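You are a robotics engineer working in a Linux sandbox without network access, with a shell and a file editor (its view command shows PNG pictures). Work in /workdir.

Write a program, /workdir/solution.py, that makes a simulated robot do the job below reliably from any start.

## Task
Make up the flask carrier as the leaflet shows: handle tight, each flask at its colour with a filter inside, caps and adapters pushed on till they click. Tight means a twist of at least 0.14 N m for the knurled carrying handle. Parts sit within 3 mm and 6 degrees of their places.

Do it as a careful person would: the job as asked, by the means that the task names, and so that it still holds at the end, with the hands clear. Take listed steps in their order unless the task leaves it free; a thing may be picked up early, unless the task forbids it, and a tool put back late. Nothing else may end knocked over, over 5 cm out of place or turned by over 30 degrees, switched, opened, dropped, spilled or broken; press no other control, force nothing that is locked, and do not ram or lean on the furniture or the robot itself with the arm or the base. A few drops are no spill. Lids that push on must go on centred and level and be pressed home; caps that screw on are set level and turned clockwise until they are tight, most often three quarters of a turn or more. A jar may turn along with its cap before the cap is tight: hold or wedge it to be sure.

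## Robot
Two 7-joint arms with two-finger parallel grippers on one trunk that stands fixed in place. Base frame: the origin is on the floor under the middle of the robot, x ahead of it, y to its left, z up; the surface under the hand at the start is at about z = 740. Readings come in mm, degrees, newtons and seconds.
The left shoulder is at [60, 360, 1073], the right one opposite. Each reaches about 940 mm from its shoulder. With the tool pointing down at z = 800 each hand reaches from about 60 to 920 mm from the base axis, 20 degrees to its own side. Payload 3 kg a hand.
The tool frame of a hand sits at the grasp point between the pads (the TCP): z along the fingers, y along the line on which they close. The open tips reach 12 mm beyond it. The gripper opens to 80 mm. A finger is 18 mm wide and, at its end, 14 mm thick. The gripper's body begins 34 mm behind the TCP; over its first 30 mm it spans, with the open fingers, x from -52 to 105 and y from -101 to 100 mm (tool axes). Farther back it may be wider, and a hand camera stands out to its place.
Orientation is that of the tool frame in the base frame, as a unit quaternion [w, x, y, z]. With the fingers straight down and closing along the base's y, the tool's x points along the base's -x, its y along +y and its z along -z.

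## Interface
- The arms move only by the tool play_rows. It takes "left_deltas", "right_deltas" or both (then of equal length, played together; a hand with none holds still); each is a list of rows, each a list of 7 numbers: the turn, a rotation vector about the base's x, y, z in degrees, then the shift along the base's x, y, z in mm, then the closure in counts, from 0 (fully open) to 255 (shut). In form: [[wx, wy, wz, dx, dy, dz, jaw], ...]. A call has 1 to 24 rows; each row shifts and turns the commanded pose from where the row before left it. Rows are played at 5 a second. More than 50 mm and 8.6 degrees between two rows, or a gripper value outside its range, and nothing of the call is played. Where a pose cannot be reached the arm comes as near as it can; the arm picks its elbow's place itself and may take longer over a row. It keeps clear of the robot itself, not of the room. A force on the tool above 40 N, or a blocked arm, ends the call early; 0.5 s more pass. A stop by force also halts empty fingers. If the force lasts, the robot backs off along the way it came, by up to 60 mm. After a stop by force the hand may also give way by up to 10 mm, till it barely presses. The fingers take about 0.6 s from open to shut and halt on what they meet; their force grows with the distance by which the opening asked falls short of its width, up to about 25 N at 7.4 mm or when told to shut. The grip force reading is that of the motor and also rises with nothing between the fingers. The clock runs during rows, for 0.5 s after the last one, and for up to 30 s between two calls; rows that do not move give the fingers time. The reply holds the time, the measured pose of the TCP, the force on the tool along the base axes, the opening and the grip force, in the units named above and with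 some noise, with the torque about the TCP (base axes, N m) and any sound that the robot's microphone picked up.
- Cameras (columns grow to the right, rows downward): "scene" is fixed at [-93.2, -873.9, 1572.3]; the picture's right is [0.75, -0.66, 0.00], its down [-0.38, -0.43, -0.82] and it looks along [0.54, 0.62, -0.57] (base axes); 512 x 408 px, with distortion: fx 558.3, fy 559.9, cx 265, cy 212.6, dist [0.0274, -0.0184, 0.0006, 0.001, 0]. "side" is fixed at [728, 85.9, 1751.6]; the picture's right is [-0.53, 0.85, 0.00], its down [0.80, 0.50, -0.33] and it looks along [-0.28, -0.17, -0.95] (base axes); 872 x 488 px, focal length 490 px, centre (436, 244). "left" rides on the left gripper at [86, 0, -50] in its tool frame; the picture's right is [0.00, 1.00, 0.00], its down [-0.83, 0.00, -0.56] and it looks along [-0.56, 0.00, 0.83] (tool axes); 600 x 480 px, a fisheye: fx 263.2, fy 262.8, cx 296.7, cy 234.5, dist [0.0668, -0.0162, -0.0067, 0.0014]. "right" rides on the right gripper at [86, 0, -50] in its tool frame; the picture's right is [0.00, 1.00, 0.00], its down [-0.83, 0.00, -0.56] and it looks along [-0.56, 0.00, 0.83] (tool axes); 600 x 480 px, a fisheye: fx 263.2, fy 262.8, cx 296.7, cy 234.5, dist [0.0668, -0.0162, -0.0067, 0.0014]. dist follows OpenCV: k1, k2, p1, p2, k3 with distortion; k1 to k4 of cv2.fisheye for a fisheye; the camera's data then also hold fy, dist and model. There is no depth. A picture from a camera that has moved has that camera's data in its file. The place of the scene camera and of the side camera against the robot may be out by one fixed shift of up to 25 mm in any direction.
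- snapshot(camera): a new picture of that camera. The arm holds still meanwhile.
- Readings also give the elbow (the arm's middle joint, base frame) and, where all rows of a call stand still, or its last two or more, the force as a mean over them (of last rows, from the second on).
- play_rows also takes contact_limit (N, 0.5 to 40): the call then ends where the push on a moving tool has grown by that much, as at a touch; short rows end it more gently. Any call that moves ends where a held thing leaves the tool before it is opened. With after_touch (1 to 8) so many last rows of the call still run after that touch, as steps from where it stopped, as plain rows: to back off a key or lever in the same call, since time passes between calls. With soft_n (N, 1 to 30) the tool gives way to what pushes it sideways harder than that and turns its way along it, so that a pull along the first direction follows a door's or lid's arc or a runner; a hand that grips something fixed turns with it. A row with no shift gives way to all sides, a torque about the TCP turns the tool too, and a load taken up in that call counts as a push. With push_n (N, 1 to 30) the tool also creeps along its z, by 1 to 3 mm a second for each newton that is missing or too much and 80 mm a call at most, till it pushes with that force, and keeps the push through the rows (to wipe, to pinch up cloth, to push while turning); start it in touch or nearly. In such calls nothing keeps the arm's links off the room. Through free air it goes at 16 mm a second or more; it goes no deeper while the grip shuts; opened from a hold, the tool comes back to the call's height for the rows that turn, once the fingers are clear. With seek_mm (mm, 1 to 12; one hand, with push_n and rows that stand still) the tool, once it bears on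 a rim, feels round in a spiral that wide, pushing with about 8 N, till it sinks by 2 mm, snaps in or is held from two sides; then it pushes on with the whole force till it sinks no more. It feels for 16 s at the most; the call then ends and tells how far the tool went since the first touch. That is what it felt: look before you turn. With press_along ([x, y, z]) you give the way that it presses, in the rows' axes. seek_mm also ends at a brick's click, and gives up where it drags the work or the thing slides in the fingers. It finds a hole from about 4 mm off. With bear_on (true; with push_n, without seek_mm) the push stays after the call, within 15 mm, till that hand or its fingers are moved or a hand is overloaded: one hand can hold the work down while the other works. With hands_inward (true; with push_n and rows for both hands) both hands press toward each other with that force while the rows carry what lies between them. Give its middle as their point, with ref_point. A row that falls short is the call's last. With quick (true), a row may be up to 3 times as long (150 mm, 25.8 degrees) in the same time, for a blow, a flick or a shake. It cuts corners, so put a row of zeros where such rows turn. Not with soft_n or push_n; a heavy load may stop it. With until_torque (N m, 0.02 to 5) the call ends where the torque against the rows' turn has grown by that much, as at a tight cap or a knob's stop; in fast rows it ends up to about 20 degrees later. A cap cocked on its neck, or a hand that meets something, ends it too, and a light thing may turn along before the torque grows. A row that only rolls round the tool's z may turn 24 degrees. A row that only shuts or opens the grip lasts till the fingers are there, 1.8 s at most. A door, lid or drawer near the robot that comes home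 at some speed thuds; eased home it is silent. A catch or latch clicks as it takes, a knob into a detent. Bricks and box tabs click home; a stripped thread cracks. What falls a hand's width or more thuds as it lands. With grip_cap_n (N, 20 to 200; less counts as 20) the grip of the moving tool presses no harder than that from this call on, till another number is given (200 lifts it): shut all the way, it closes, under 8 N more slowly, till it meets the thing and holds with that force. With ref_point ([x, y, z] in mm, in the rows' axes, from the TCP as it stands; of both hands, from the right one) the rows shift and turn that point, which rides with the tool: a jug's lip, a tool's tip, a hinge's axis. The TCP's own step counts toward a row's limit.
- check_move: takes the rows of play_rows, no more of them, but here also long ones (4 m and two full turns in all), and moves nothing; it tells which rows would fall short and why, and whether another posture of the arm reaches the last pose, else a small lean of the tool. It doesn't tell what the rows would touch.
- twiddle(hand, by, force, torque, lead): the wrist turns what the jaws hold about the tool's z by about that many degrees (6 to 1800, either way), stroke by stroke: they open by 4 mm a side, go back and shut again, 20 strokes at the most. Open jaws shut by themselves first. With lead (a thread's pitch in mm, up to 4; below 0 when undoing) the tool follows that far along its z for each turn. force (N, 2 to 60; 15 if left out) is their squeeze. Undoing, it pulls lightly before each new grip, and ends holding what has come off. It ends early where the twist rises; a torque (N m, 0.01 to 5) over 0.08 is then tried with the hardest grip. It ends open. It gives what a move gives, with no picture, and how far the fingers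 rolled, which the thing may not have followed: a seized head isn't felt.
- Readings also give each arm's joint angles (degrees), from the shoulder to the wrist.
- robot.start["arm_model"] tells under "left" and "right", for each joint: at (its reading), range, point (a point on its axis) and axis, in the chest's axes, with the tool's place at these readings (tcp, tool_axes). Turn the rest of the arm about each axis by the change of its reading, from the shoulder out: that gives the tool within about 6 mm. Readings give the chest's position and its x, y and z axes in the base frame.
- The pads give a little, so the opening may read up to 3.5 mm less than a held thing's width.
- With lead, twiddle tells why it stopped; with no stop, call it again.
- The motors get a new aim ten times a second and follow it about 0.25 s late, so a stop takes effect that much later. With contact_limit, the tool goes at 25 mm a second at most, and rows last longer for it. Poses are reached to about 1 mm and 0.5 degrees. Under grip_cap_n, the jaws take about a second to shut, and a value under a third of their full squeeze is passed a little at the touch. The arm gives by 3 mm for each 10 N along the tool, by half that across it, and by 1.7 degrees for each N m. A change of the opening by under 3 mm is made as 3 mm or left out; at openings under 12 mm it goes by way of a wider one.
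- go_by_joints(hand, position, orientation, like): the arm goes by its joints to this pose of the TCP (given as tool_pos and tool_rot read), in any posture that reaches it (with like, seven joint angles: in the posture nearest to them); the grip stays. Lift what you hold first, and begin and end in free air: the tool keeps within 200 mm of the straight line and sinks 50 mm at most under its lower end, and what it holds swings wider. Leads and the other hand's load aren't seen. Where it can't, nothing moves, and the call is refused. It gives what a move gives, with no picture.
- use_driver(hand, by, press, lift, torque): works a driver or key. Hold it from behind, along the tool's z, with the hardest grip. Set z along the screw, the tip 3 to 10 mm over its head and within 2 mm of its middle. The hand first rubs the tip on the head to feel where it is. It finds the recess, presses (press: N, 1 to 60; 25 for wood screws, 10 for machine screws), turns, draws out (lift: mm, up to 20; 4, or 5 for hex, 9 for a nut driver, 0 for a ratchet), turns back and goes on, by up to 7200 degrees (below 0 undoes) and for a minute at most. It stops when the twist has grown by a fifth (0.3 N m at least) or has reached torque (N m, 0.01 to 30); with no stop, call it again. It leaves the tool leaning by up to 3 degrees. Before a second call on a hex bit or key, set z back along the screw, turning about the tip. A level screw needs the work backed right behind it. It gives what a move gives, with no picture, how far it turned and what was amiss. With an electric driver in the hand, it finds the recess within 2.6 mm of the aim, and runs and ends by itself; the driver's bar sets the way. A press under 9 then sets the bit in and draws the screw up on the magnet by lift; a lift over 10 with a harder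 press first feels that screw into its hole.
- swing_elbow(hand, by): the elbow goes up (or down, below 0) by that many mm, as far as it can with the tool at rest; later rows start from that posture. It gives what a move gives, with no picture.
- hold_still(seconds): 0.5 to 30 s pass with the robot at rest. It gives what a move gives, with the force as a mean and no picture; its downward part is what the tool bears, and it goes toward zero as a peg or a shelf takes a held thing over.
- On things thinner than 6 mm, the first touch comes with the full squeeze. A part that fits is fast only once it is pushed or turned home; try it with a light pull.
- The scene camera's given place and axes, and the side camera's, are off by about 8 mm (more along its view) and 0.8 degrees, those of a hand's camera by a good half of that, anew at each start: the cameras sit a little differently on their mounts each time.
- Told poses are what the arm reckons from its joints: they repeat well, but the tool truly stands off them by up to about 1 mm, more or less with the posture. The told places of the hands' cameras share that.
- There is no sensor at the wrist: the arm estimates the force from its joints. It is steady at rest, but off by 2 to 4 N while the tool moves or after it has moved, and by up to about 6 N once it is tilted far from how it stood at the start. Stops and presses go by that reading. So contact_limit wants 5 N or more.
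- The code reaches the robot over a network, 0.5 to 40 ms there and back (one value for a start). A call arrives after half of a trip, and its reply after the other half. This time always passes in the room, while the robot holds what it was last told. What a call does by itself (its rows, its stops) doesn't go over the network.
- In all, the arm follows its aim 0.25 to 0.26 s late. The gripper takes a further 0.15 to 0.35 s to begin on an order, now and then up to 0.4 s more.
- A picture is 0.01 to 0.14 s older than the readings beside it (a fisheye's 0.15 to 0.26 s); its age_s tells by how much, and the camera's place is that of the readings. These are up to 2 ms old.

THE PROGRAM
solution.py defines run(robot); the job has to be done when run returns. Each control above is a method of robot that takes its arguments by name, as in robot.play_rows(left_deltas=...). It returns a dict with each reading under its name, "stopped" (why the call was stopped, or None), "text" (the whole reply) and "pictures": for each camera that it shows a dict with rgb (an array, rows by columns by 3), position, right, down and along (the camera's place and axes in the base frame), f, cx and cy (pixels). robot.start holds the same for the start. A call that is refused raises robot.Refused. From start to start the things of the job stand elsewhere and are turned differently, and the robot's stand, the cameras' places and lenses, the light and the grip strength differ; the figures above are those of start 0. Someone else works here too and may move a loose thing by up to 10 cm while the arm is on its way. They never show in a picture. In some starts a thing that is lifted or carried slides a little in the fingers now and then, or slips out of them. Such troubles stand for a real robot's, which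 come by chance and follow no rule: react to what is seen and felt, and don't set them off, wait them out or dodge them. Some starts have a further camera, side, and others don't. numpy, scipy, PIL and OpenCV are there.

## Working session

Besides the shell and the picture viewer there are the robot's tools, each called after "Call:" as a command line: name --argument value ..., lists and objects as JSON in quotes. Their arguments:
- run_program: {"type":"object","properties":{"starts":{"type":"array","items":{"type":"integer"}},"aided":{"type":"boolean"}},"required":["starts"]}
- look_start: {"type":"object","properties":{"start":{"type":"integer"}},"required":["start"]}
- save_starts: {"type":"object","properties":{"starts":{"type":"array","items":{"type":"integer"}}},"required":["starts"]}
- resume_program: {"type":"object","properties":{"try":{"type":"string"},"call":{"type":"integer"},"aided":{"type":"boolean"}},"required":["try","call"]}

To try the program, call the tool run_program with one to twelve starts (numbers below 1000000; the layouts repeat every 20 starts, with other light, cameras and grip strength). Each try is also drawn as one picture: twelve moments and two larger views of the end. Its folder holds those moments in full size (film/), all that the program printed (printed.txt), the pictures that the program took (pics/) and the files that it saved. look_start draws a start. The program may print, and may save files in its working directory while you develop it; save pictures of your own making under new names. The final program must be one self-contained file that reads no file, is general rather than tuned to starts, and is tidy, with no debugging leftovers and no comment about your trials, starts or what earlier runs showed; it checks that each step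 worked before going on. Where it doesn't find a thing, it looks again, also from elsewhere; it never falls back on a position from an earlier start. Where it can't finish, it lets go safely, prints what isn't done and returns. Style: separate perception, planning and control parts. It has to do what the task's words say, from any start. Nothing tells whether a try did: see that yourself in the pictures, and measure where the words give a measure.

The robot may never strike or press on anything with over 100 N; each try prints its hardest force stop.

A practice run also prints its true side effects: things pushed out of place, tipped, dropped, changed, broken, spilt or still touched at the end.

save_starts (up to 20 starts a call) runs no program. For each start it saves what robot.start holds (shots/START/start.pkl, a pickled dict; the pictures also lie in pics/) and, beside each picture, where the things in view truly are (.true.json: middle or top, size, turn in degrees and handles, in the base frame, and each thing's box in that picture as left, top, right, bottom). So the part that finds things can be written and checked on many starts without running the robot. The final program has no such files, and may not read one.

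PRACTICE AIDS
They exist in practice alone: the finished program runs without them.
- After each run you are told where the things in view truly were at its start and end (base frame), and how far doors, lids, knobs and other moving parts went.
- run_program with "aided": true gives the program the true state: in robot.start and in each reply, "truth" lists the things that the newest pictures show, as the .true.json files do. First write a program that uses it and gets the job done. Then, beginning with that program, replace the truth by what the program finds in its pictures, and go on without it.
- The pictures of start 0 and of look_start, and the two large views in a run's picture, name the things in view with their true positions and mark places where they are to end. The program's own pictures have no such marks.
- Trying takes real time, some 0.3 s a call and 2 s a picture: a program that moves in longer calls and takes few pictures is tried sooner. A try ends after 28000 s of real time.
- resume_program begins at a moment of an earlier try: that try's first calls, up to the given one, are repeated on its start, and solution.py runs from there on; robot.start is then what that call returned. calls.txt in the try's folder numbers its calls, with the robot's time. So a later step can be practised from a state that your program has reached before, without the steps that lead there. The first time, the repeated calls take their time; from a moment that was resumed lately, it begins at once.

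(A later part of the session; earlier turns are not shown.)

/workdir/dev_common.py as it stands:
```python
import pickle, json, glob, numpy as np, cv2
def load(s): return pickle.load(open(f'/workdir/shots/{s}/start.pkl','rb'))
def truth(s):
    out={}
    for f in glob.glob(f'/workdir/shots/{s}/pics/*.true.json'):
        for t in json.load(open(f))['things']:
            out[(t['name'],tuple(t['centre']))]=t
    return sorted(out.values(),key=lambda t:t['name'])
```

View /workdir/v/scene.png

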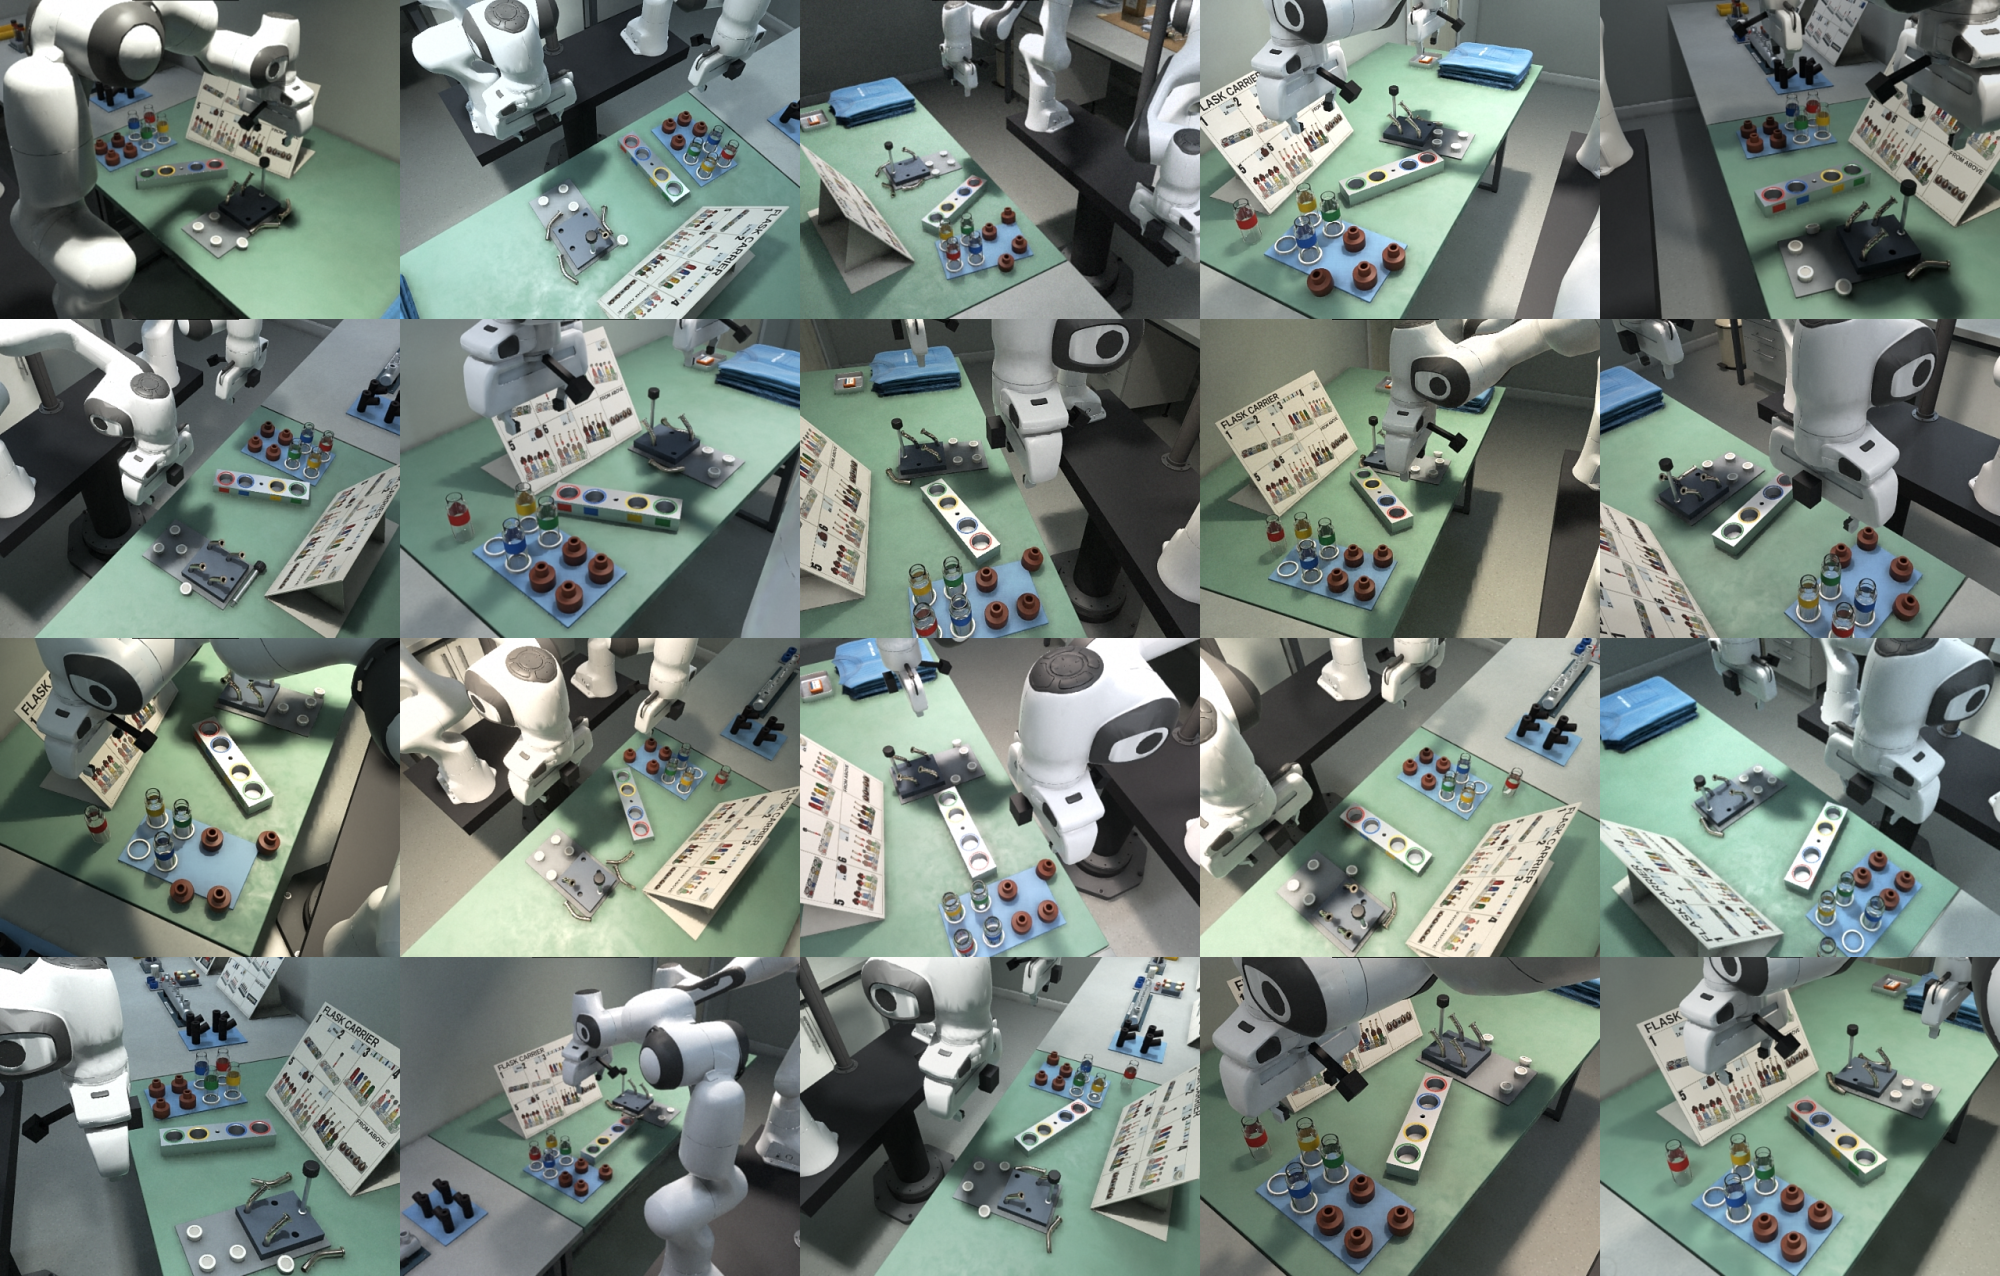

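View /workdir/v/a.png

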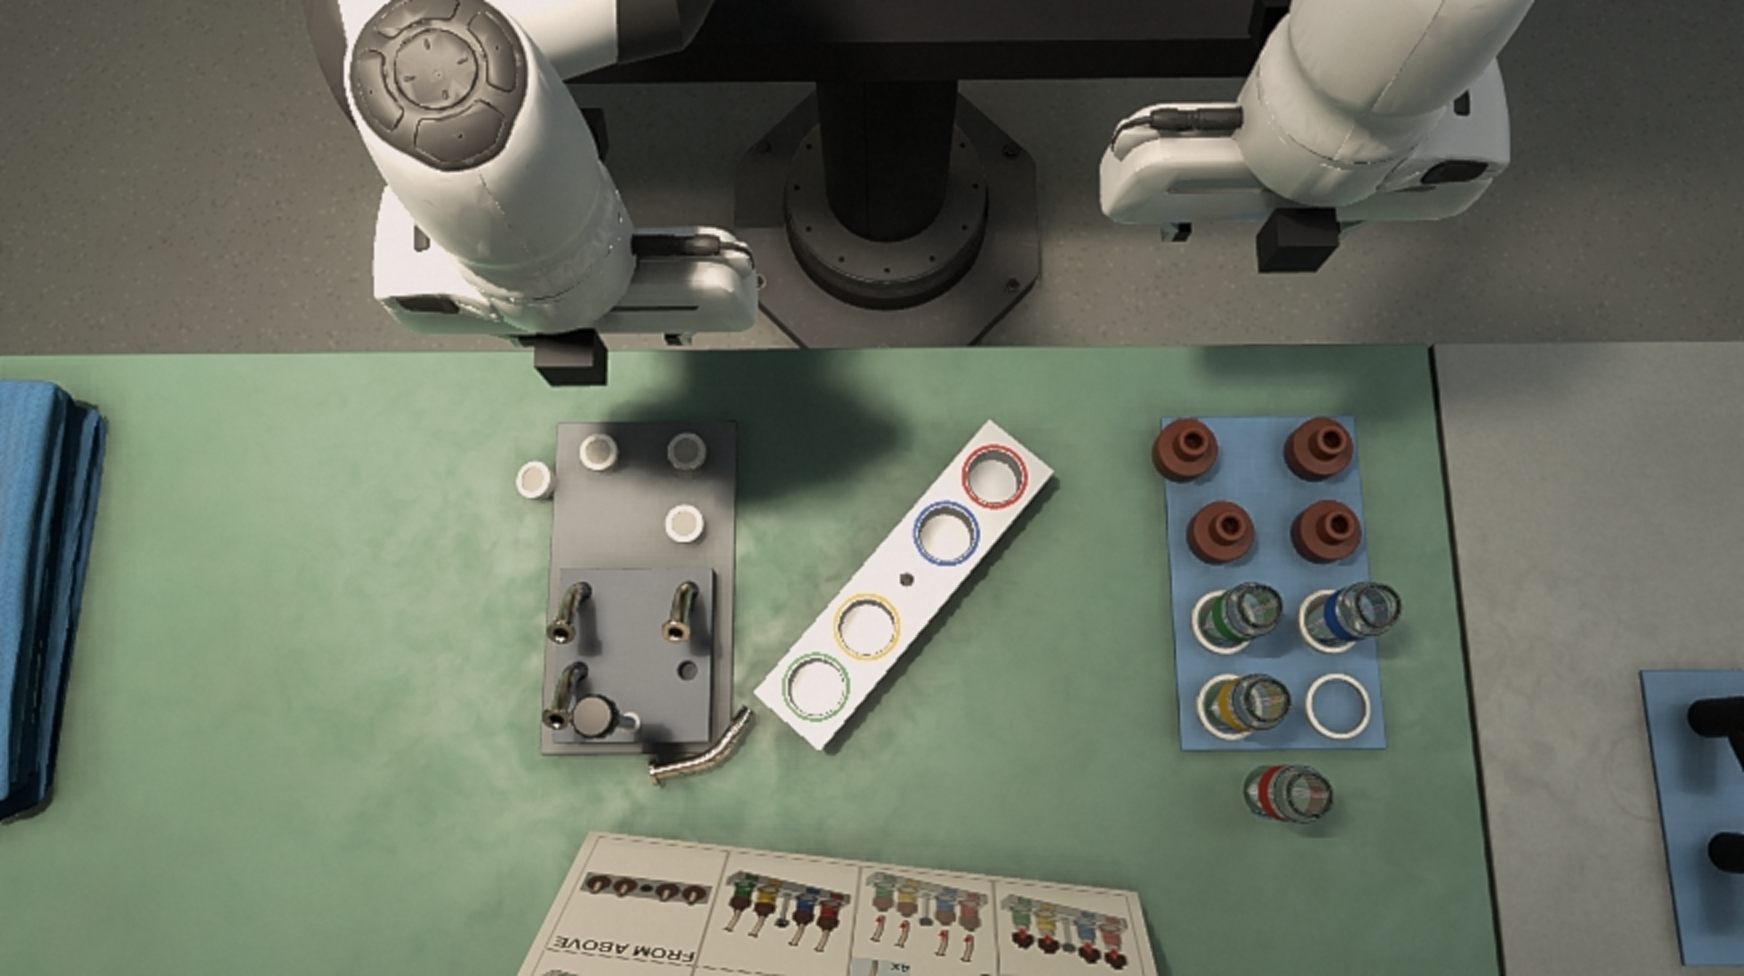

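```bash
cd /workdir; cat > xlib.py <<'E'
import numpy as np, pickle, time, cv2
from scipy.spatial.transform import Rotation as Rot
DOWN=np.diag([-1.,1.,-1.])
def rz(a): return Rot.from_euler('z',a,degrees=True).as_matrix()
def ry(a): return Rot.from_euler('y',a,degrees=True).as_matrix()
def rx(a): return Rot.from_euler('x',a,degrees=True).as_matrix()
def q2R(q): return Rot.from_quat([q[1],q[2],q[3],q[0]]).as_matrix()
CAM=np.array([86.,0,-50])
class X:
    def __init__(s,robot):
        s.r=robot; s.st=robot.start; s.jaw={'left':0,'right':0}; s.n=0; s.shots=[]
    def pose(s,h): return np.array(s.st[h+'_tool_pos']),q2R(s.st[h+'_tool_rot'])
    def play(s,h,rows,**k):
        s.st=s.r.play_rows(**{h+'_deltas':[[float(v) for v in r] for r in rows]},**k); return s.st
    def move(s,h,p=None,R=None,jaw=None,step=45,astep=8,hold=0,**k):
        p0,R0=s.pose(h)
        p=p0 if p is None else np.array(p,float); R=R0 if R is None else R
        if jaw is not None: s.jaw[h]=jaw
        w=Rot.from_matrix(R@R0.T).as_rotvec(degrees=True); d=p-p0
        n=max(1,int(np.ceil(max(np.linalg.norm(d)/step,np.linalg.norm(w)/astep))))
        rows=[[*(w/n),*(d/n),s.jaw[h]]]*n+[[0]*6+[s.jaw[h]]]*hold
        for i in range(0,len(rows),24):
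            s.play(h,rows[i:i+24],**k)
            if s.st['stopped']: break
        return s.st
    def show(s,h,tag=''):
        t=s.st; p,R=s.pose(h)
        print(tag,'t',t['time'],'p',t[h+'_tool_pos'],'eul',np.round(Rot.from_matrix(R@DOWN.T).as_euler('xyz',degrees=True),1),'F',t[h+'_wrist_force'],'T',t[h+'_torque'],'w',t[h+'_gripper_width'],t[h+'_finger_force'],'stop',t['stopped'],[ (k,t[k]) for k in t if 'sound' in k])
    def snap(s,c,name):
        r=s.r.snapshot(camera=c); s.last=r
        pic=r['pictures'][c]
        s.shots.append((name,c,pic,{k:v for k,v in r.items() if k!='pictures'}))
        return pic
    def save(s): pickle.dump(s.shots,open('shots.pkl','wb'))
    def aim(s,h,target,dist,yaw=0,pitch=0):
        R=rz(yaw)@ry(-pitch)@DOWN
        al=R@np.array([-.56,0,.83]); c=np.array(target)-al*dist
        s.move(h,c-R@CAM,R,hold=1)
E
cat > explore1.py <<'E'
def run(robot):
    x=X(robot)
    x.move('left',[450,400,1080])
    r=x.move('right',[600,-100,1050],ry(-20)@DOWN,hold=1); print(r['text']); print({k:(v if k!='pictures' else list(v)) for k,v in r.items() if k!='text'})
    x.snap('right','l0'); print(x.last['text'])
    for i,(y,z) in enumerate([(-130,1000),(-20,1000),(70,1000),(70,920),(-20,920),(-130,940)]):
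        x.move('right',[700+(z-920)*.3,y,z+10],ry(-15)@DOWN,hold=1); x.show('right'); x.snap('right',f'l{i+1}')
    x.save()
E
cat xlib.py explore1.py > solution.py
```

```text
(no output)
```

Call:
run_program --starts '[8]' --aided true

```text
start 8: the program ran to its end; ended at 11 s after 15 calls; force stops 0; side effects: none; picture: runs/002_start8/film.png
truly, at the start (base frame, mm): flask carrier middle [654.0, 8.0, 758.0], turned -41.0 degrees; red-taped flask middle [816.0, 284.0, 793.0], turned 19.0 degrees; white filter insert middle [545.0, -169.0, 753.0], turned -90.0 degrees; blue-taped flask middle [686.0, 342.0, 799.0], turned -90.0 degrees; white filter insert middle [545.0, -240.0, 753.0], turned -90.0 degrees; yellow-taped flask middle [752.0, 258.0, 799.0], turned -90.0 degrees; white filter insert middle [605.0, -169.0, 753.0], turned -90.0 degrees; green-taped flask middle [686.0, 258.0, 799.0], turned -90.0 degrees; white filter insert middle [567.0, -291.0, 750.0], turned -41.0 degrees; knurled carrying handle middle [762.0, -205.0, 824.0], turned -90.0 degrees; brown rubber cap middle [548.0, 342.0, 769.0], turned -90.0 degrees; angled steel adapter middle [680.0, -163.0, 790.0], turned -90.0 degrees; brown rubber cap middle [548.0, 234.0, 769.0], turned -22.0 degrees; angled steel adapter middle [680.0, -247.0, 790.0], turned -90.0 degrees; brown rubber cap middle [616.0, 342.0, 769.0], turned -90.0 degrees; angled steel adapter middle [778.0, -155.0, 751.0], turned -136.0 degrees
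truly, at the end (base frame, mm): flask carrier middle [654.0, 8.0, 758.0], turned -41.0 degrees; red-taped flask middle [816.0, 284.0, 793.0], turned 19.0 degrees; white filter insert middle [545.0, -169.0, 753.0], turned -90.0 degrees; blue-taped flask middle [686.0, 342.0, 799.0], turned -90.0 degrees; white filter insert middle [545.0, -240.0, 753.0], turned -90.0 degrees; yellow-taped flask middle [752.0, 258.0, 799.0], turned -90.0 degrees; white filter insert middle [605.0, -169.0, 753.0], turned -90.0 degrees; green-taped flask middle [686.0, 258.0, 799.0], turned -90.0 degrees; white filter insert middle [567.0, -291.0, 750.0], turned -41.0 degrees; knurled carrying handle middle [762.0, -205.0, 824.0], turned -90.0 degrees; brown rubber cap middle [548.0, 342.0, 769.0], turned -90.0 degrees; angled steel adapter middle [680.0, -163.0, 790.0], turned -90.0 degrees; brown rubber cap middle [548.0, 234.0, 769.0], turned -22.0 degrees; angled steel adapter middle [680.0, -247.0, 790.0], turned -90.0 degrees; brown rubber cap middle [616.0, 342.0, 769.0], turned -90.0 degrees; angled steel adapter middle [778.0, -155.0, 751.0], turned -136.0 degrees
45.0, -240.0, 753.0], 'size': [30.0, 30.0, 15.0], 'yaw': -90.0, 'tilt': 0, 'foot_top_z': [746.0, 761.0]}, {'name': 'yellow-taped flask', 'centre': [752.0, 258.0, 799.0], 'size': [40.0, 40.0, 106.0], 'yaw': -90.0, 'tilt': 0, 'foot_top_z': [746.0, 852.0]}, {'name': 'white filter insert', 'centre': [605.0, -169.0, 753.0], 'size': [30.0, 30.0, 15.0], 'yaw': -90.0, 'tilt': 0, 'foot_top_z': [746.0, 761.0]}, {'name': 'green-taped flask', 'centre': [686.0, 258.0, 799.0], 'size': [40.0, 40.0, 106.0], 'yaw': -90.0, 'tilt': 0, 'foot_top_z': [746.0, 852.0]}, {'name': 'white filter insert', 'centre': [567.0, -291.0, 750.0], 'size':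 [30.0, 30.0, 15.0], 'yaw': -41.0, 'tilt': 17, 'foot_top_z': [737.0, 764.0]}, {'name': 'knurled carrying handle', 'centre': [762.0, -205.0, 824.0], 'size': [30.0, 30.0, 144.0], 'yaw': -90.0, 'tilt': 0, 'foot_top_z': [752.0, 896.0]}, {'name': 'brown rubber cap', 'centre': [548.0, 342.0, 769.0], 'size': [48.0, 48.0, 46.0], 'yaw': -90.0, 'tilt': 0, 'foot_top_z': [746.0, 792.0]}, {'name': 'angled steel adapter', 'centre': [680.0, -163.0, 790.0], 'size': [21.0, 48.0, 89.0], 'yaw': -90.0, 'tilt': 4, 'foot_top_z': [744.0, 836.0]}, {'name': 'brown rubber cap', 'centre': [548.0, 234.0, 769.0], 'size': [48.0, 48.0, 46.0], 'yaw': -22.0, 'tilt': 0, 'foot_top_z': [746.0, 792.0]}, {'name': 'angled steel adapter', 'centre': [680.0, -247.0, 790.0], 'size': [21.0, 48.0, 89.0], 'yaw': -90.0, 'tilt': 4, 'foot_top_z': [744.0, 836.0]}, {'name': 'brown rubber cap', 'centre': [616.0, 342.0, 769.0], 'size': [48.0, 48.0, 46.0], 'yaw': -90.0, 'tilt': 0, 'foot_top_z': [746.0, 792.0]}, {'name': 'angled steel adapter', 'centre': [778.0, -155.0, 751.0], 'size': [21.0, 48.0, 89.0], 'yaw': -136.0, 'tilt': 89, 'foot_top_z': [738.0, 764.0]}], 'pictures': []}
taken
 t 4.2 p [724.4, -131.8, 1009.5] eul [  0.1 -15.1  -0. ] F [0.7, -0.3, 0.5] T [0.03, 0.09, 0.17] w 80.0 0.0 stop None []
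 t 5.5 p [723.6, -18.7, 1010.8] eul [  0.  -14.9  -0.2] F [-0.7, 0.4, 0.1] T [-0.16, -0.11, 0.27] w 80.0 0.0 stop None []
 t 6.8 p [724.5, 69.6, 1009.7] eul [  0.  -15.1  -0.2] F [1.0, 0.4, 1.0] T [-0.21, 0.13, 0.04] w 80.0 0.0 stop None []
 t 7.9 p [699.3, 70.0, 930.4] eul [ -0.  -14.9   0.4] F [1.9, -1.2, 0.6] T [-0.13, 0.27, 0.27] w 80.0 0.1 stop None []
 t 9.2 p [700.8, -19.8, 929.4] eul [ -0.1 -14.9  -0.1] F [-0.3, -0.2, -0.1] T [-0.11, 0.06, 0.28] w 80.0 0.1 stop None []
 t 10.7 p [705.7, -129.6, 950.2] eul [  0.  -15.1   0. ] F [0.4, -0.8, 0.6] T [-0.32, 0.14, 0.13] w 80.0 0.1 stop None []
```

```bash
cd /workdir; ls -R runs | head -50; cat runs/002_start8/calls.txt | cut -c1-200 | head -20; grep -v "^truth" runs/002_start8/printed.txt | cut -c1-300 | head -40; python3 -c "
import pickle,cv2,numpy as np
S=pickle.load(open('runs/002_start8/shots.pkl','rb'))
ims=[s[2]['rgb'][::-1,::-1,::-1] for s in S[1:]]
cv2.imwrite('v/a.png',np.vstack([np.hstack(ims[:3]),np.hstack(ims[3:6])]))
"
```

```text
runs:
002_start8

runs/002_start8:
calls.txt
film
film.png
pics
printed.txt
shots.pkl
solution.py

runs/002_start8/film:
00_0s.png
01_0s.png
02_6s.png
03_6s.png
04_6s.png
05_6s.png
06_11s.png
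07_11s.png
08_11s.png
09_11s.png
10_11s.png
11_11s.png

runs/002_start8/pics:
000_left.json
000_left.png
000_right.json
000_right.png
000_scene.json
000_scene.png
000_side.json
000_side.png
003_right.json
003_right.png
005_right.json
005_right.png
008_right.json
008_right.png
010_right.json
010_right.png
012_right.json
012_right.png
014_right.json
014_right.png
017_right.json
017_right.png
1 1.6 s play_rows
2 2.9 s play_rows
3 2.9 s snapshot
4 4.2 s play_rows
5 4.2 s snapshot
6 5.5 s play_rows
7 5.5 s snapshot
8 6.8 s play_rows
9 6.8 s snapshot
10 7.9 s play_rows
11 7.9 s snapshot
12 9.2 s play_rows
13 9.2 s snapshot
14 10.7 s play_rows
15 10.7 s snapshot
time: 2.9
left_tool_pos: [449.7, 400.2, 1080.1]
left_tool_rot: [0.0, -0.001, 1.0, 0.0]
left_wrist_force: [-0.9, 0.6, 1.5]
left_torque: [0.07, 0.06, 0.02]
left_gripper_width: 80.0
left_finger_force: 0.1
left_joint angles: [0.5, -28.0, -5.9, 145.3, -3.1, 62.6, -3.2]
left_elbow: [-15.9, 369.0, 1391.0]
right_tool_pos: [599.6, -99.2, 1050.1]
right_tool_rot: [0.174, -0.002, 0.985, 0.0]
right_wrist_force: [0.7, -0.3, 0.3]
right_torque: [-0.38, 0.28, 0.23]
right_gripper_width: 80.0
right_finger_force: 0.0
right_joint angles: [18.7, 2.6, 8.4, 124.3, -15.8, 36.2, 38.2]
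right_elbow: [147.1, -318.0, 1384.9]
right joints allow a turn about the tool's z of: [80.0, -240.0]
chest position: [-0.0, 0.0, 1073.0]
chest axes: [[1.0, 0.0001, 0.0001], [-0.0001, 1.0, 0.0], [-0.0001, 0.0, 1.0]]
{'stopped': None, 'time': 2.9, 'left_tool_pos': [449.7, 400.2, 1080.1], 'left_tool_rot': [0.0, -0.001, 1.0, 0.0], 'left_wrist_force': [-0.9, 0.6, 1.5], 'left_torque': [0.07, 0.06, 0.02], 'left_gripper_width': 80.0, 'left_finger_force': 0.1, 'left_joint angles': [0.5, -28.0, -5.9, 145.3, -3.1, 62.6, 
taken
 t 4.2 p [724.4, -131.8, 1009.5] eul [  0.1 -15.1  -0. ] F [0.7, -0.3, 0.5] T [0.03, 0.09, 0.17] w 80.0 0.0 stop None []
 t 5.5 p [723.6, -18.7, 1010.8] eul [  0.  -14.9  -0.2] F [-0.7, 0.4, 0.1] T [-0.16, -0.11, 0.27] w 80.0 0.0 stop None []
 t 6.8 p [724.5, 69.6, 1009.7] eul [  0.  -15.1  -0.2] F [1.0, 0.4, 1.0] T [-0.21, 0.13, 0.04] w 80.0 0.0 stop None []
 t 7.9 p [699.3, 70.0, 930.4] eul [ -0.  -14.9   0.4] F [1.9, -1.2, 0.6] T [-0.13, 0.27, 0.27] w 80.0 0.1 stop None []
 t 9.2 p [700.8, -19.8, 929.4] eul [ -0.1 -14.9  -0.1] F [-0.3, -0.2, -0.1] T [-0.11, 0.06, 0.28] w 80.0 0.1 stop None []
 t 10.7 p [705.7, -129.6, 950.2] eul [  0.  -15.1   0. ] F [0.4, -0.8, 0.6] T [-0.32, 0.14, 0.13] w 80.0 0.1 stop None []
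```

View /workdir/v/a.png

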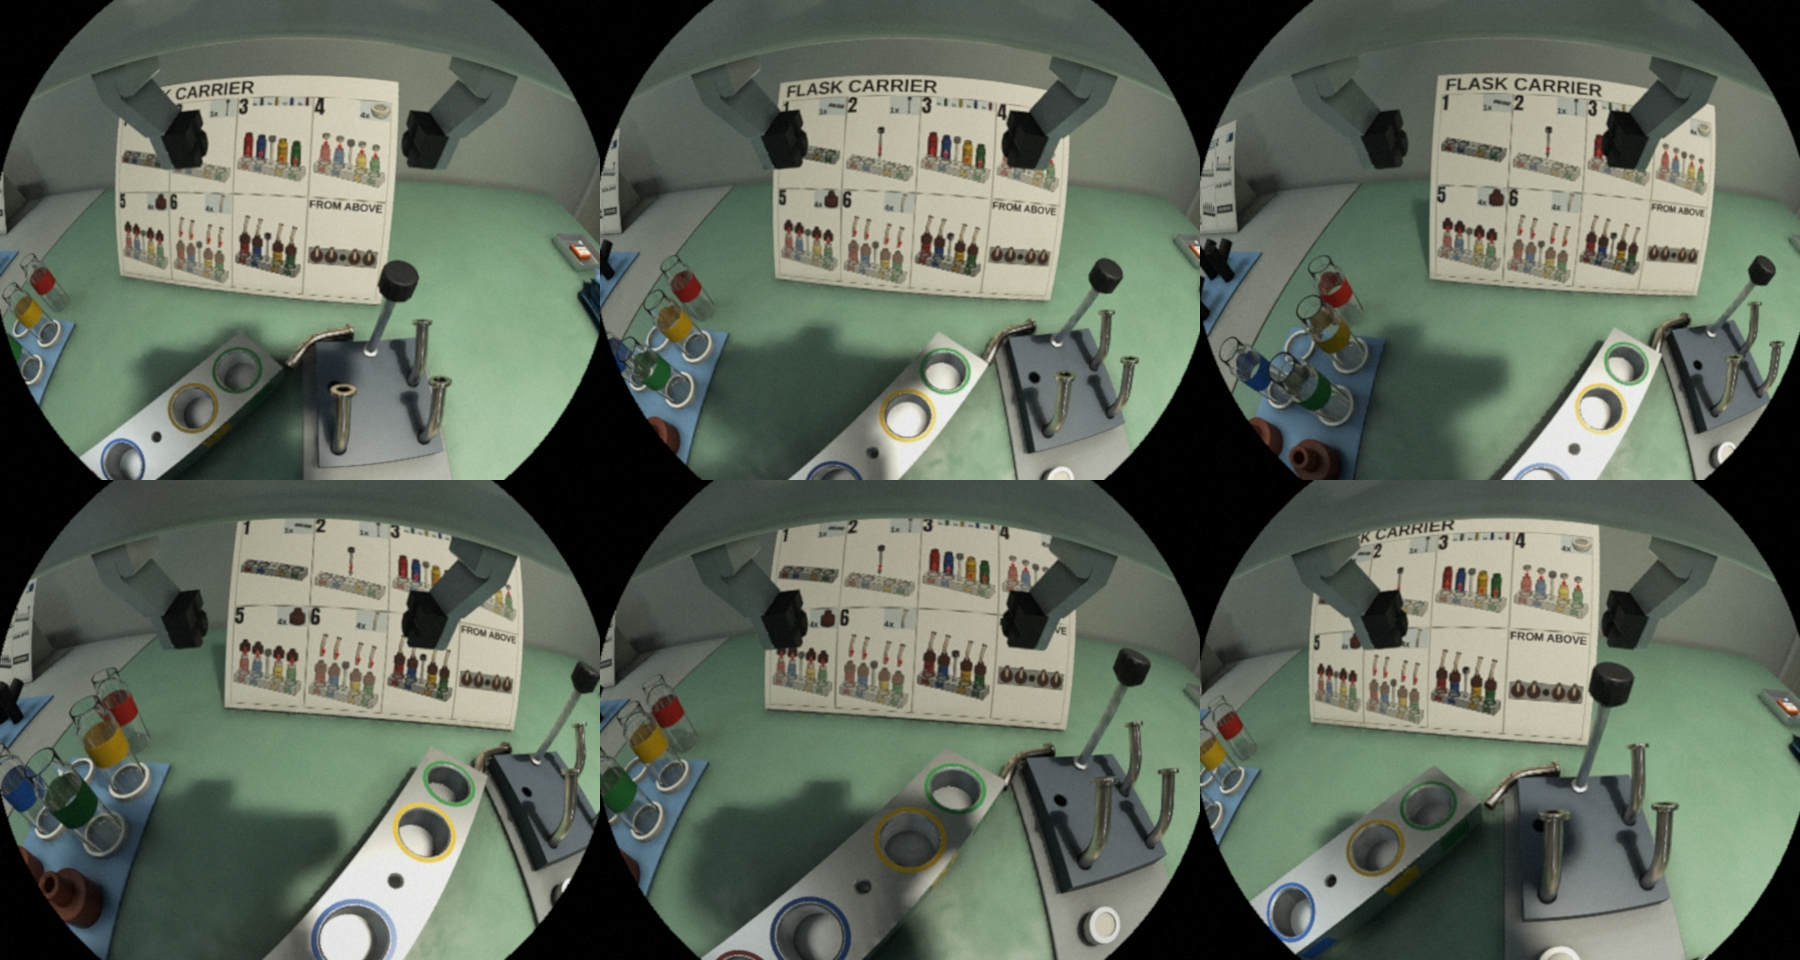

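```bash
cd /workdir; cat >> dev_common.py <<'E'
def rays(p,uv):
    uv=np.asarray(uv,float).reshape(-1,1,2)
    K=np.array([[p['f'],0,p['cx']],[0,p.get('fy',p['f']),p['cy']],[0,0,1]])
    if p.get('model')=='fisheye': n=cv2.fisheye.undistortPoints(uv,K,np.array(p['dist'],float))
    else: n=cv2.undistortPoints(uv,K,np.array(p.get('dist',[0]*5),float))
    n=n.reshape(-1,2); d=n[:,:1]*p['right']+n[:,1:]*p['down']+p['along']
    return d/np.linalg.norm(d,axis=1,keepdims=True)
def proj(p,P):
    P=np.asarray(P,float); sh=P.shape[:-1]; d=P.reshape(-1,3)-p['position']
    x,y,z=d@p['right'],d@p['down'],d@p['along']
    if p.get('model')=='fisheye':
        r=np.hypot(x,y)+1e-9; t=np.arctan2(r,z); k=p['dist']; t2=t*t
        s=t*(1+t2*(k[0]+t2*(k[1]+t2*(k[2]+t2*k[3]))))/r; a,b=x*s,y*s
    else:
        a,b=x/z,y/z
        if 'dist' in p:
            k=p['dist']; r2=a*a+b*b; s=1+r2*(k[0]+r2*(k[1]+r2*k[4])); a,b=a*s+2*k[2]*a*b+k[3]*(r2+2*a*a),b*s+k[2]*(r2+2*b*b)+2*k[3]*a*b
    return np.stack([a*p['f']+p['cx'],b*p.get('fy',p['f'])+p['cy']],-1).reshape(*sh,2)
def tri(obs):
    A=np.zeros((3,3));b=np.zeros(3)
    for p,uv in obs:
        d=rays(p,uv)[0];M=np.eye(3)-np.outer(d,d);A+=M;b+=M@p['position']
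    return np.linalg.solve(A,b)
def ortho(p,o,ex,ey,w,h,res):
    u,v=np.meshgrid(np.arange(0,w,res),np.arange(0,h,res))
    uv=proj(p,np.array(o)+u[...,None]*np.array(ex)+v[...,None]*np.array(ey)).astype(np.float32)
    return cv2.remap(np.ascontiguousarray(p['rgb'][:,:,::-1]),uv[...,0],uv[...,1],cv2.INTER_CUBIC)
def shots(run): return {s[0]:s for s in pickle.load(open(glob.glob(f'/workdir/runs/{run}*')[0]+'/shots.pkl','rb'))}
E
python3 -c "
from dev_common import *
S=shots('002'); a,b=S['l2'][2],S['l3'][2]
print(tri([(a,(424,202)),(b,(370,202))]),tri([(a,(148,180)),(b,(103,184))]),tri([(a,(418,396)),(b,(361,404))]))
"
```

```text
[879.25962057 175.63438968 754.51437938] [ 839.35242814 -240.31773678  745.4457096 ] [1026.00415478  158.52788298 1006.27493112]
```

```bash
cd /workdir; python3 -c "
from dev_common import *
d=load(10)['pictures']
cv2.imwrite('v/a.png',np.hstack([d[c]['rgb'][:,:,::-1] for c in ('left','right','side') if d[c]['rgb'].shape[0]==480]+[d['side']['rgb'][:480,:,::-1]]))
"
```

```text
(no output)
```

View /workdir/v/a.png

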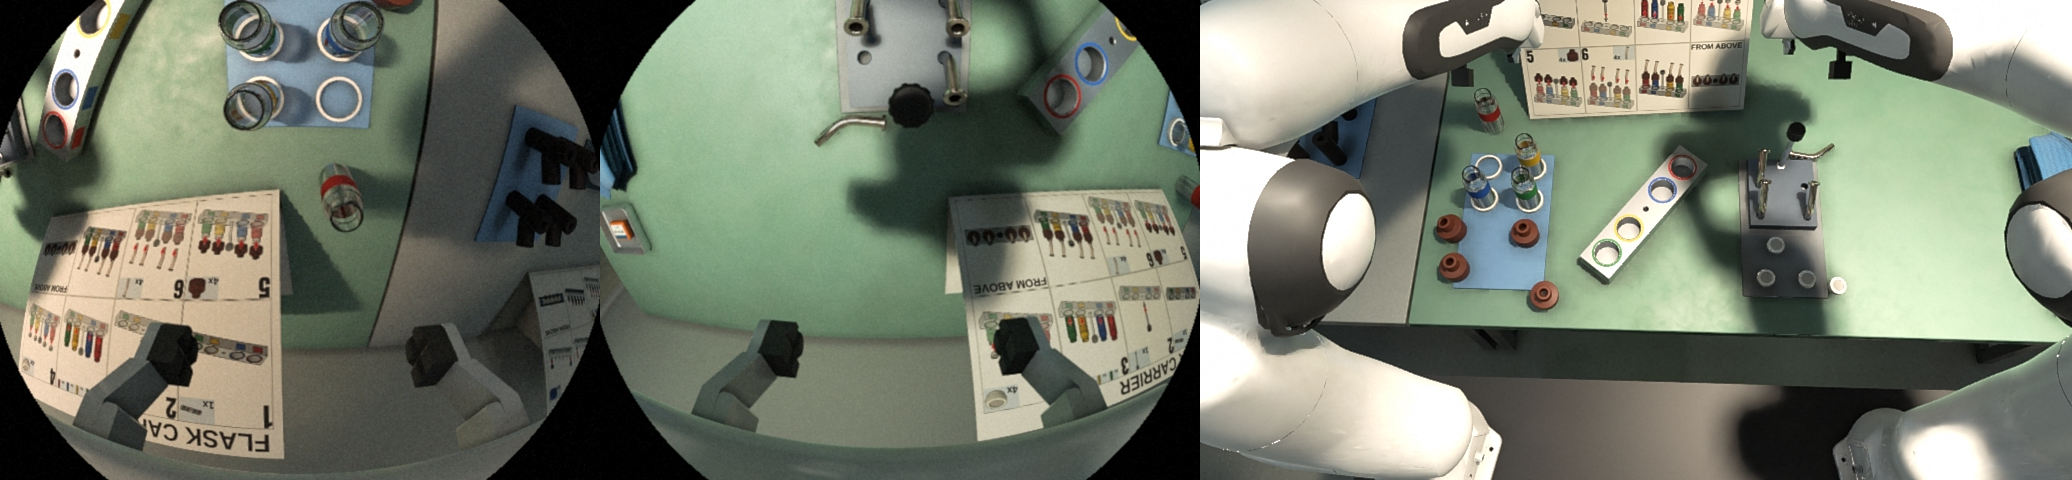

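```bash
cd /workdir; python3 -c "
from dev_common import *
d=load(10)['pictures']
for c,uv in (('left',(279,189)),('right',(348,197))):
    p=d[c]; r=rays(p,uv)[0]; print(p['position']+r*(745-p['position'][2])/r[2])
"
cat > explore1.py <<'E'
def run(robot):
    x=X(robot)
    x.move('left',[450,450,1080])
    BL=np.array([678,280,745.]); BR=np.array([678,-140,745.])
    BL[:2],BR[:2]=PL,PR
    ex=(BR-BL)/np.linalg.norm(BR-BL); back=np.cross([0,0,1],ex); up=back*.5+np.array([0,0,.866]); n=np.cross(ex,up)
    yaw=np.degrees(np.arctan2(back[1],back[0]))
    x.move('right',[520,-50,1050],rz(yaw)@ry(-40)@DOWN)
    for row,cols in ((0,(3,2,1,0)),(1,(0,1,2,3))):
        for c in cols:
            tgt=BL+ex*(55+103*c)+up*(200-130*row)
            R=rz(yaw)@ry(-40)@DOWN
            cam=tgt+n*150-up*(12)
            if row==1: 
                R=rz(yaw)@ry(-20)@DOWN; cam=tgt+n*150+up*10
            x.move('right',cam-R@CAM,R,hold=1); x.show('right'); x.snap('right',f'p{row}{c}')
    x.save()
E
```

```text
[664.20118013 277.84189242 745.        ]
[ 700.40352861 -143.8021139   745.        ]
```

```bash
cd /workdir; sed -i 's/BL\[:2\],BR\[:2\]=PL,PR/BL[:2],BR[:2]=(664,278),(700,-144)/; s/55+103\*c/55+98*c/' explore1.py; cat xlib.py explore1.py > solution.py
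```

```text
(no output)
```

Call:
run_program --starts '[10]'

```text
start 10: the program ran to its end; ended at 16 s after 18 calls; force stops 0; side effects: none; picture: runs/003_start10/film.png
truly, at the start (base frame, mm): flask carrier middle [463.0, 44.0, 758.0], turned 143.0 degrees; red-taped flask middle [647.0, 343.0, 793.0], turned -67.0 degrees; white filter insert middle [345.0, -169.0, 753.0], turned -90.0 degrees; blue-taped flask middle [486.0, 342.0, 799.0], turned -90.0 degrees; white filter insert middle [345.0, -241.0, 753.0], turned -90.0 degrees; yellow-taped flask middle [552.0, 258.0, 799.0], turned -90.0 degrees; white filter insert middle [336.0, -293.0, 750.0], turned 104.0 degrees; green-taped flask middle [486.0, 258.0, 799.0], turned -90.0 degrees; white filter insert middle [407.0, -190.0, 753.0], turned 1.0 degrees; knurled carrying handle middle [562.0, -205.0, 824.0], turned -90.0 degrees; brown rubber cap middle [348.0, 376.0, 769.0], turned -114.0 degrees; angled steel adapter middle [480.0, -163.0, 790.0], turned -90.0 degrees; brown rubber cap middle [301.0, 214.0, 766.0], turned 139.0 degrees; angled steel adapter middle [480.0, -247.0, 790.0], turned -90.0 degrees; brown rubber cap middle [422.0, 394.0, 767.0], turned 93.0 degrees; angled steel adapter middle [542.0, -163.0, 790.0], turned -90.0 degrees
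truly, at the end (base frame, mm): flask carrier middle [463.0, 44.0, 758.0], turned 143.0 degrees; red-taped flask middle [647.0, 343.0, 793.0], turned -67.0 degrees; white filter insert middle [345.0, -169.0, 753.0], turned -90.0 degrees; blue-taped flask middle [486.0, 342.0, 799.0], turned -90.0 degrees; white filter insert middle [345.0, -241.0, 753.0], turned -90.0 degrees; yellow-taped flask middle [552.0, 258.0, 799.0], turned -90.0 degrees; white filter insert middle [336.0, -293.0, 750.0], turned 104.0 degrees; green-taped flask middle [486.0, 258.0, 799.0], turned -90.0 degrees; white filter insert middle [407.0, -190.0, 753.0], turned 1.0 degrees; knurled carrying handle middle [562.0, -205.0, 824.0], turned -90.0 degrees; brown rubber cap middle [348.0, 376.0, 769.0], turned -114.0 degrees; angled steel adapter middle [480.0, -163.0, 790.0], turned -90.0 degrees; brown rubber cap middle [301.0, 214.0, 766.0], turned 139.0 degrees; angled steel adapter middle [480.0, -247.0, 790.0], turned -90.0 degrees; brown rubber cap middle [422.0, 394.0, 767.0], turned 93.0 degrees; angled steel adapter middle [542.0, -163.0, 790.0], turned -90.0 degrees
 t 5.4 p [756.0, -65.1, 999.5] eul [ -0.3 -39.8   5. ] F [0.5, -1.3, 0.4] T [0.19, -0.04, -0.01] w 80.0 0.1 stop None []
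 t 6.9 p [747.3, 34.2, 1000.1] eul [ -0.1 -40.2   4.9] F [0.6, -1.9, 2.0] T [0.15, 0.05, -0.13] w 80.0 0.1 stop None []
 t 8.4 p [738.5, 130.8, 999.7] eul [  0. -40.   5.] F [0.2, -2.1, 0.3] T [0.15, 0.08, 0.04] w 80.0 0.1 stop None []
 t 9.8 p [730.9, 228.2, 999.5] eul [ -0.  -39.9   5.1] F [0.1, -1.2, 0.5] T [0.11, 0.02, -0.22] w 80.0 0.1 stop None []
 t 11.4 p [676.1, 224.1, 872.4] eul [ -0.1 -19.9   5. ] F [-0.7, -1.5, -0.4] T [0.19, 0.06, -0.04] w 80.0 0.0 stop None []
 t 12.9 p [685.0, 126.2, 871.4] eul [  0.3 -20.    4.7] F [0.0, -0.1, -0.8] T [-0.15, -0.31, -0.13] w 80.0 0.1 stop None []
 t 14.4 p [693.8, 28.8, 872.2] eul [ -0.3 -20.    4.9] F [0.1, -0.1, 1.1] T [0.01, -0.1, -0.23] w 80.0 0.0 stop None []
 t 15.8 p [701.8, -68.7, 871.6] eul [  0.2 -20.1   4.7] F [1.3, -1.9, 0.5] T [0.1, -0.16, -0.12] w 80.0 0.0 stop None []
```

```bash
cd /workdir; python3 -c "
from dev_common import *
S=shots('003')
BL=np.array([664,278,745.]);BR=np.array([700,-144,745.]);ex=(BR-BL)/np.linalg.norm(BR-BL); back=np.cross([0,0,1],ex); up=back*.5+np.array([0,0,.866])
rows=[]
for r in (0,1):
    rows.append(np.hstack([ortho(S[f'p{r}{c}'][2],BL+ex*(0+103*c)+up*(272-130*r),ex,-up,112,140,.24) for c in range(4)]))
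cv2.imwrite('v/a.png',np.vstack(rows))
"
```

```text
(no output)
```

View /workdir/v/a.png

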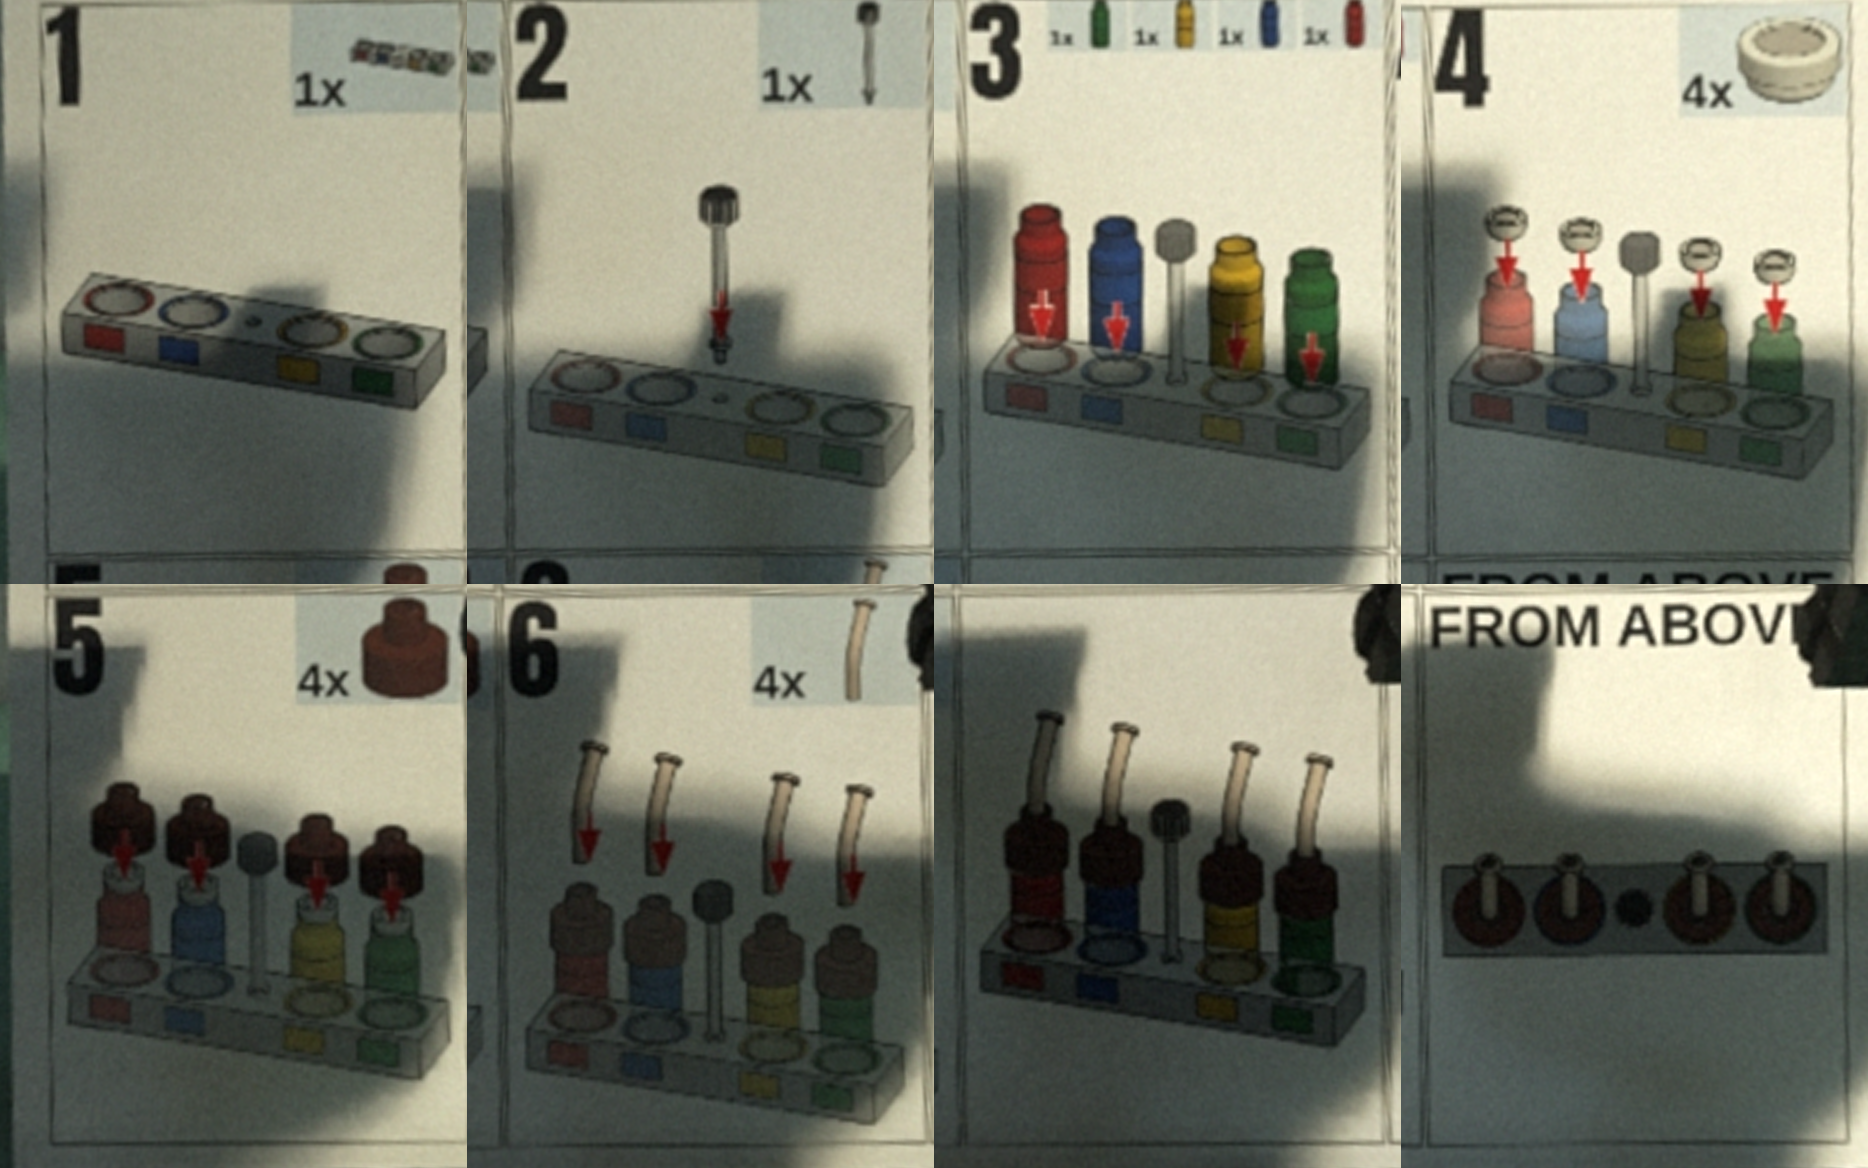

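```bash
cd /workdir; cat > explore1.py <<'E'
def run(robot):
    x=X(robot)
    x.move('left',[520,330,1000])
    # gripper views
    def look(h,cam,tgt,name,roll=0):
        cam=np.array(cam,float); d=np.array(tgt)-cam; 
        yaw=np.degrees(np.arctan2(d[1],d[0])); el=np.degrees(np.arctan2(np.hypot(d[0],d[1]),-d[2]))
        R=rz(yaw)@ry(-(el-34))@DOWN
        x.move(h,cam-R@CAM,R,hold=2); x.show(h,name); x.snap(h,name)
    x.move('left',[560,230,1050])
    x.move('right',[560,-150,1100],rz(45)@ry(-20)@DOWN)
    look('right',[530,-50,1070],[530,230,1060],'g_side')
    x.move('left',[560,200,1050],rz(90)@DOWN,hold=2); x.show('left'); x.snap('right','g_cam')
    x.move('left',[560,200,1050],rz(0)@DOWN)
    x.move('left',[560,200,1050],rz(-90)@DOWN,hold=2); x.show('left'); x.snap('right','g_back')
    x.move('left',jaw=255,hold=6); x.snap('right','g_back_shut');x.snap('left','left_shut')
    x.move('left',[560,180,1050],rz(-45)@DOWN,jaw=0,hold=4); x.snap('right','g_45')
    x.move('left',[450,400,1050],DOWN)
    x.move('right',[560,-250,1050],DOWN)
    look('right',[370,-260,830],[445,-255,750],'filters')
    look('right',[430,-330,810],[491,-339,750],'filter_tilt')
    x.move('right',[500,-400,1000],rz(45)@DOWN)
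    look('right',[590,-460,900],[590,-340,750],'lying')
    x.move('right',[560,-450,1000])
    look('right',[610,-420,830],[620,-213,800],'adapters_side')
    x.move('right',[560,-450,1050])
    x.move('right',[560,-400,1050],DOWN)
    x.move('left',[400,260,950])
    look('left',[320,260,820],[450,260,770],'caps')
    x.move('left',[400,260,1000],DOWN)
    x.move('left',[600,450,1000],rz(-90)@DOWN)
    look('left',[625,450,850],[625,290,810],'flasks')
    x.move('left',[600,450,1050],rz(-45)@DOWN)
    x.move('left',[640,250,930],DOWN,hold=2); x.snap('left','flasks_top')
    x.move('left',[640,250,1000],DOWN,hold=2)
    x.move('left',[590,0,900],DOWN,hold=2); x.snap('left','carrier_top')
    x.move('left',[590,0,1000],DOWN,hold=2)
    x.save()
E
cat xlib.py explore1.py > solution.py
```

```text
(no output)
```

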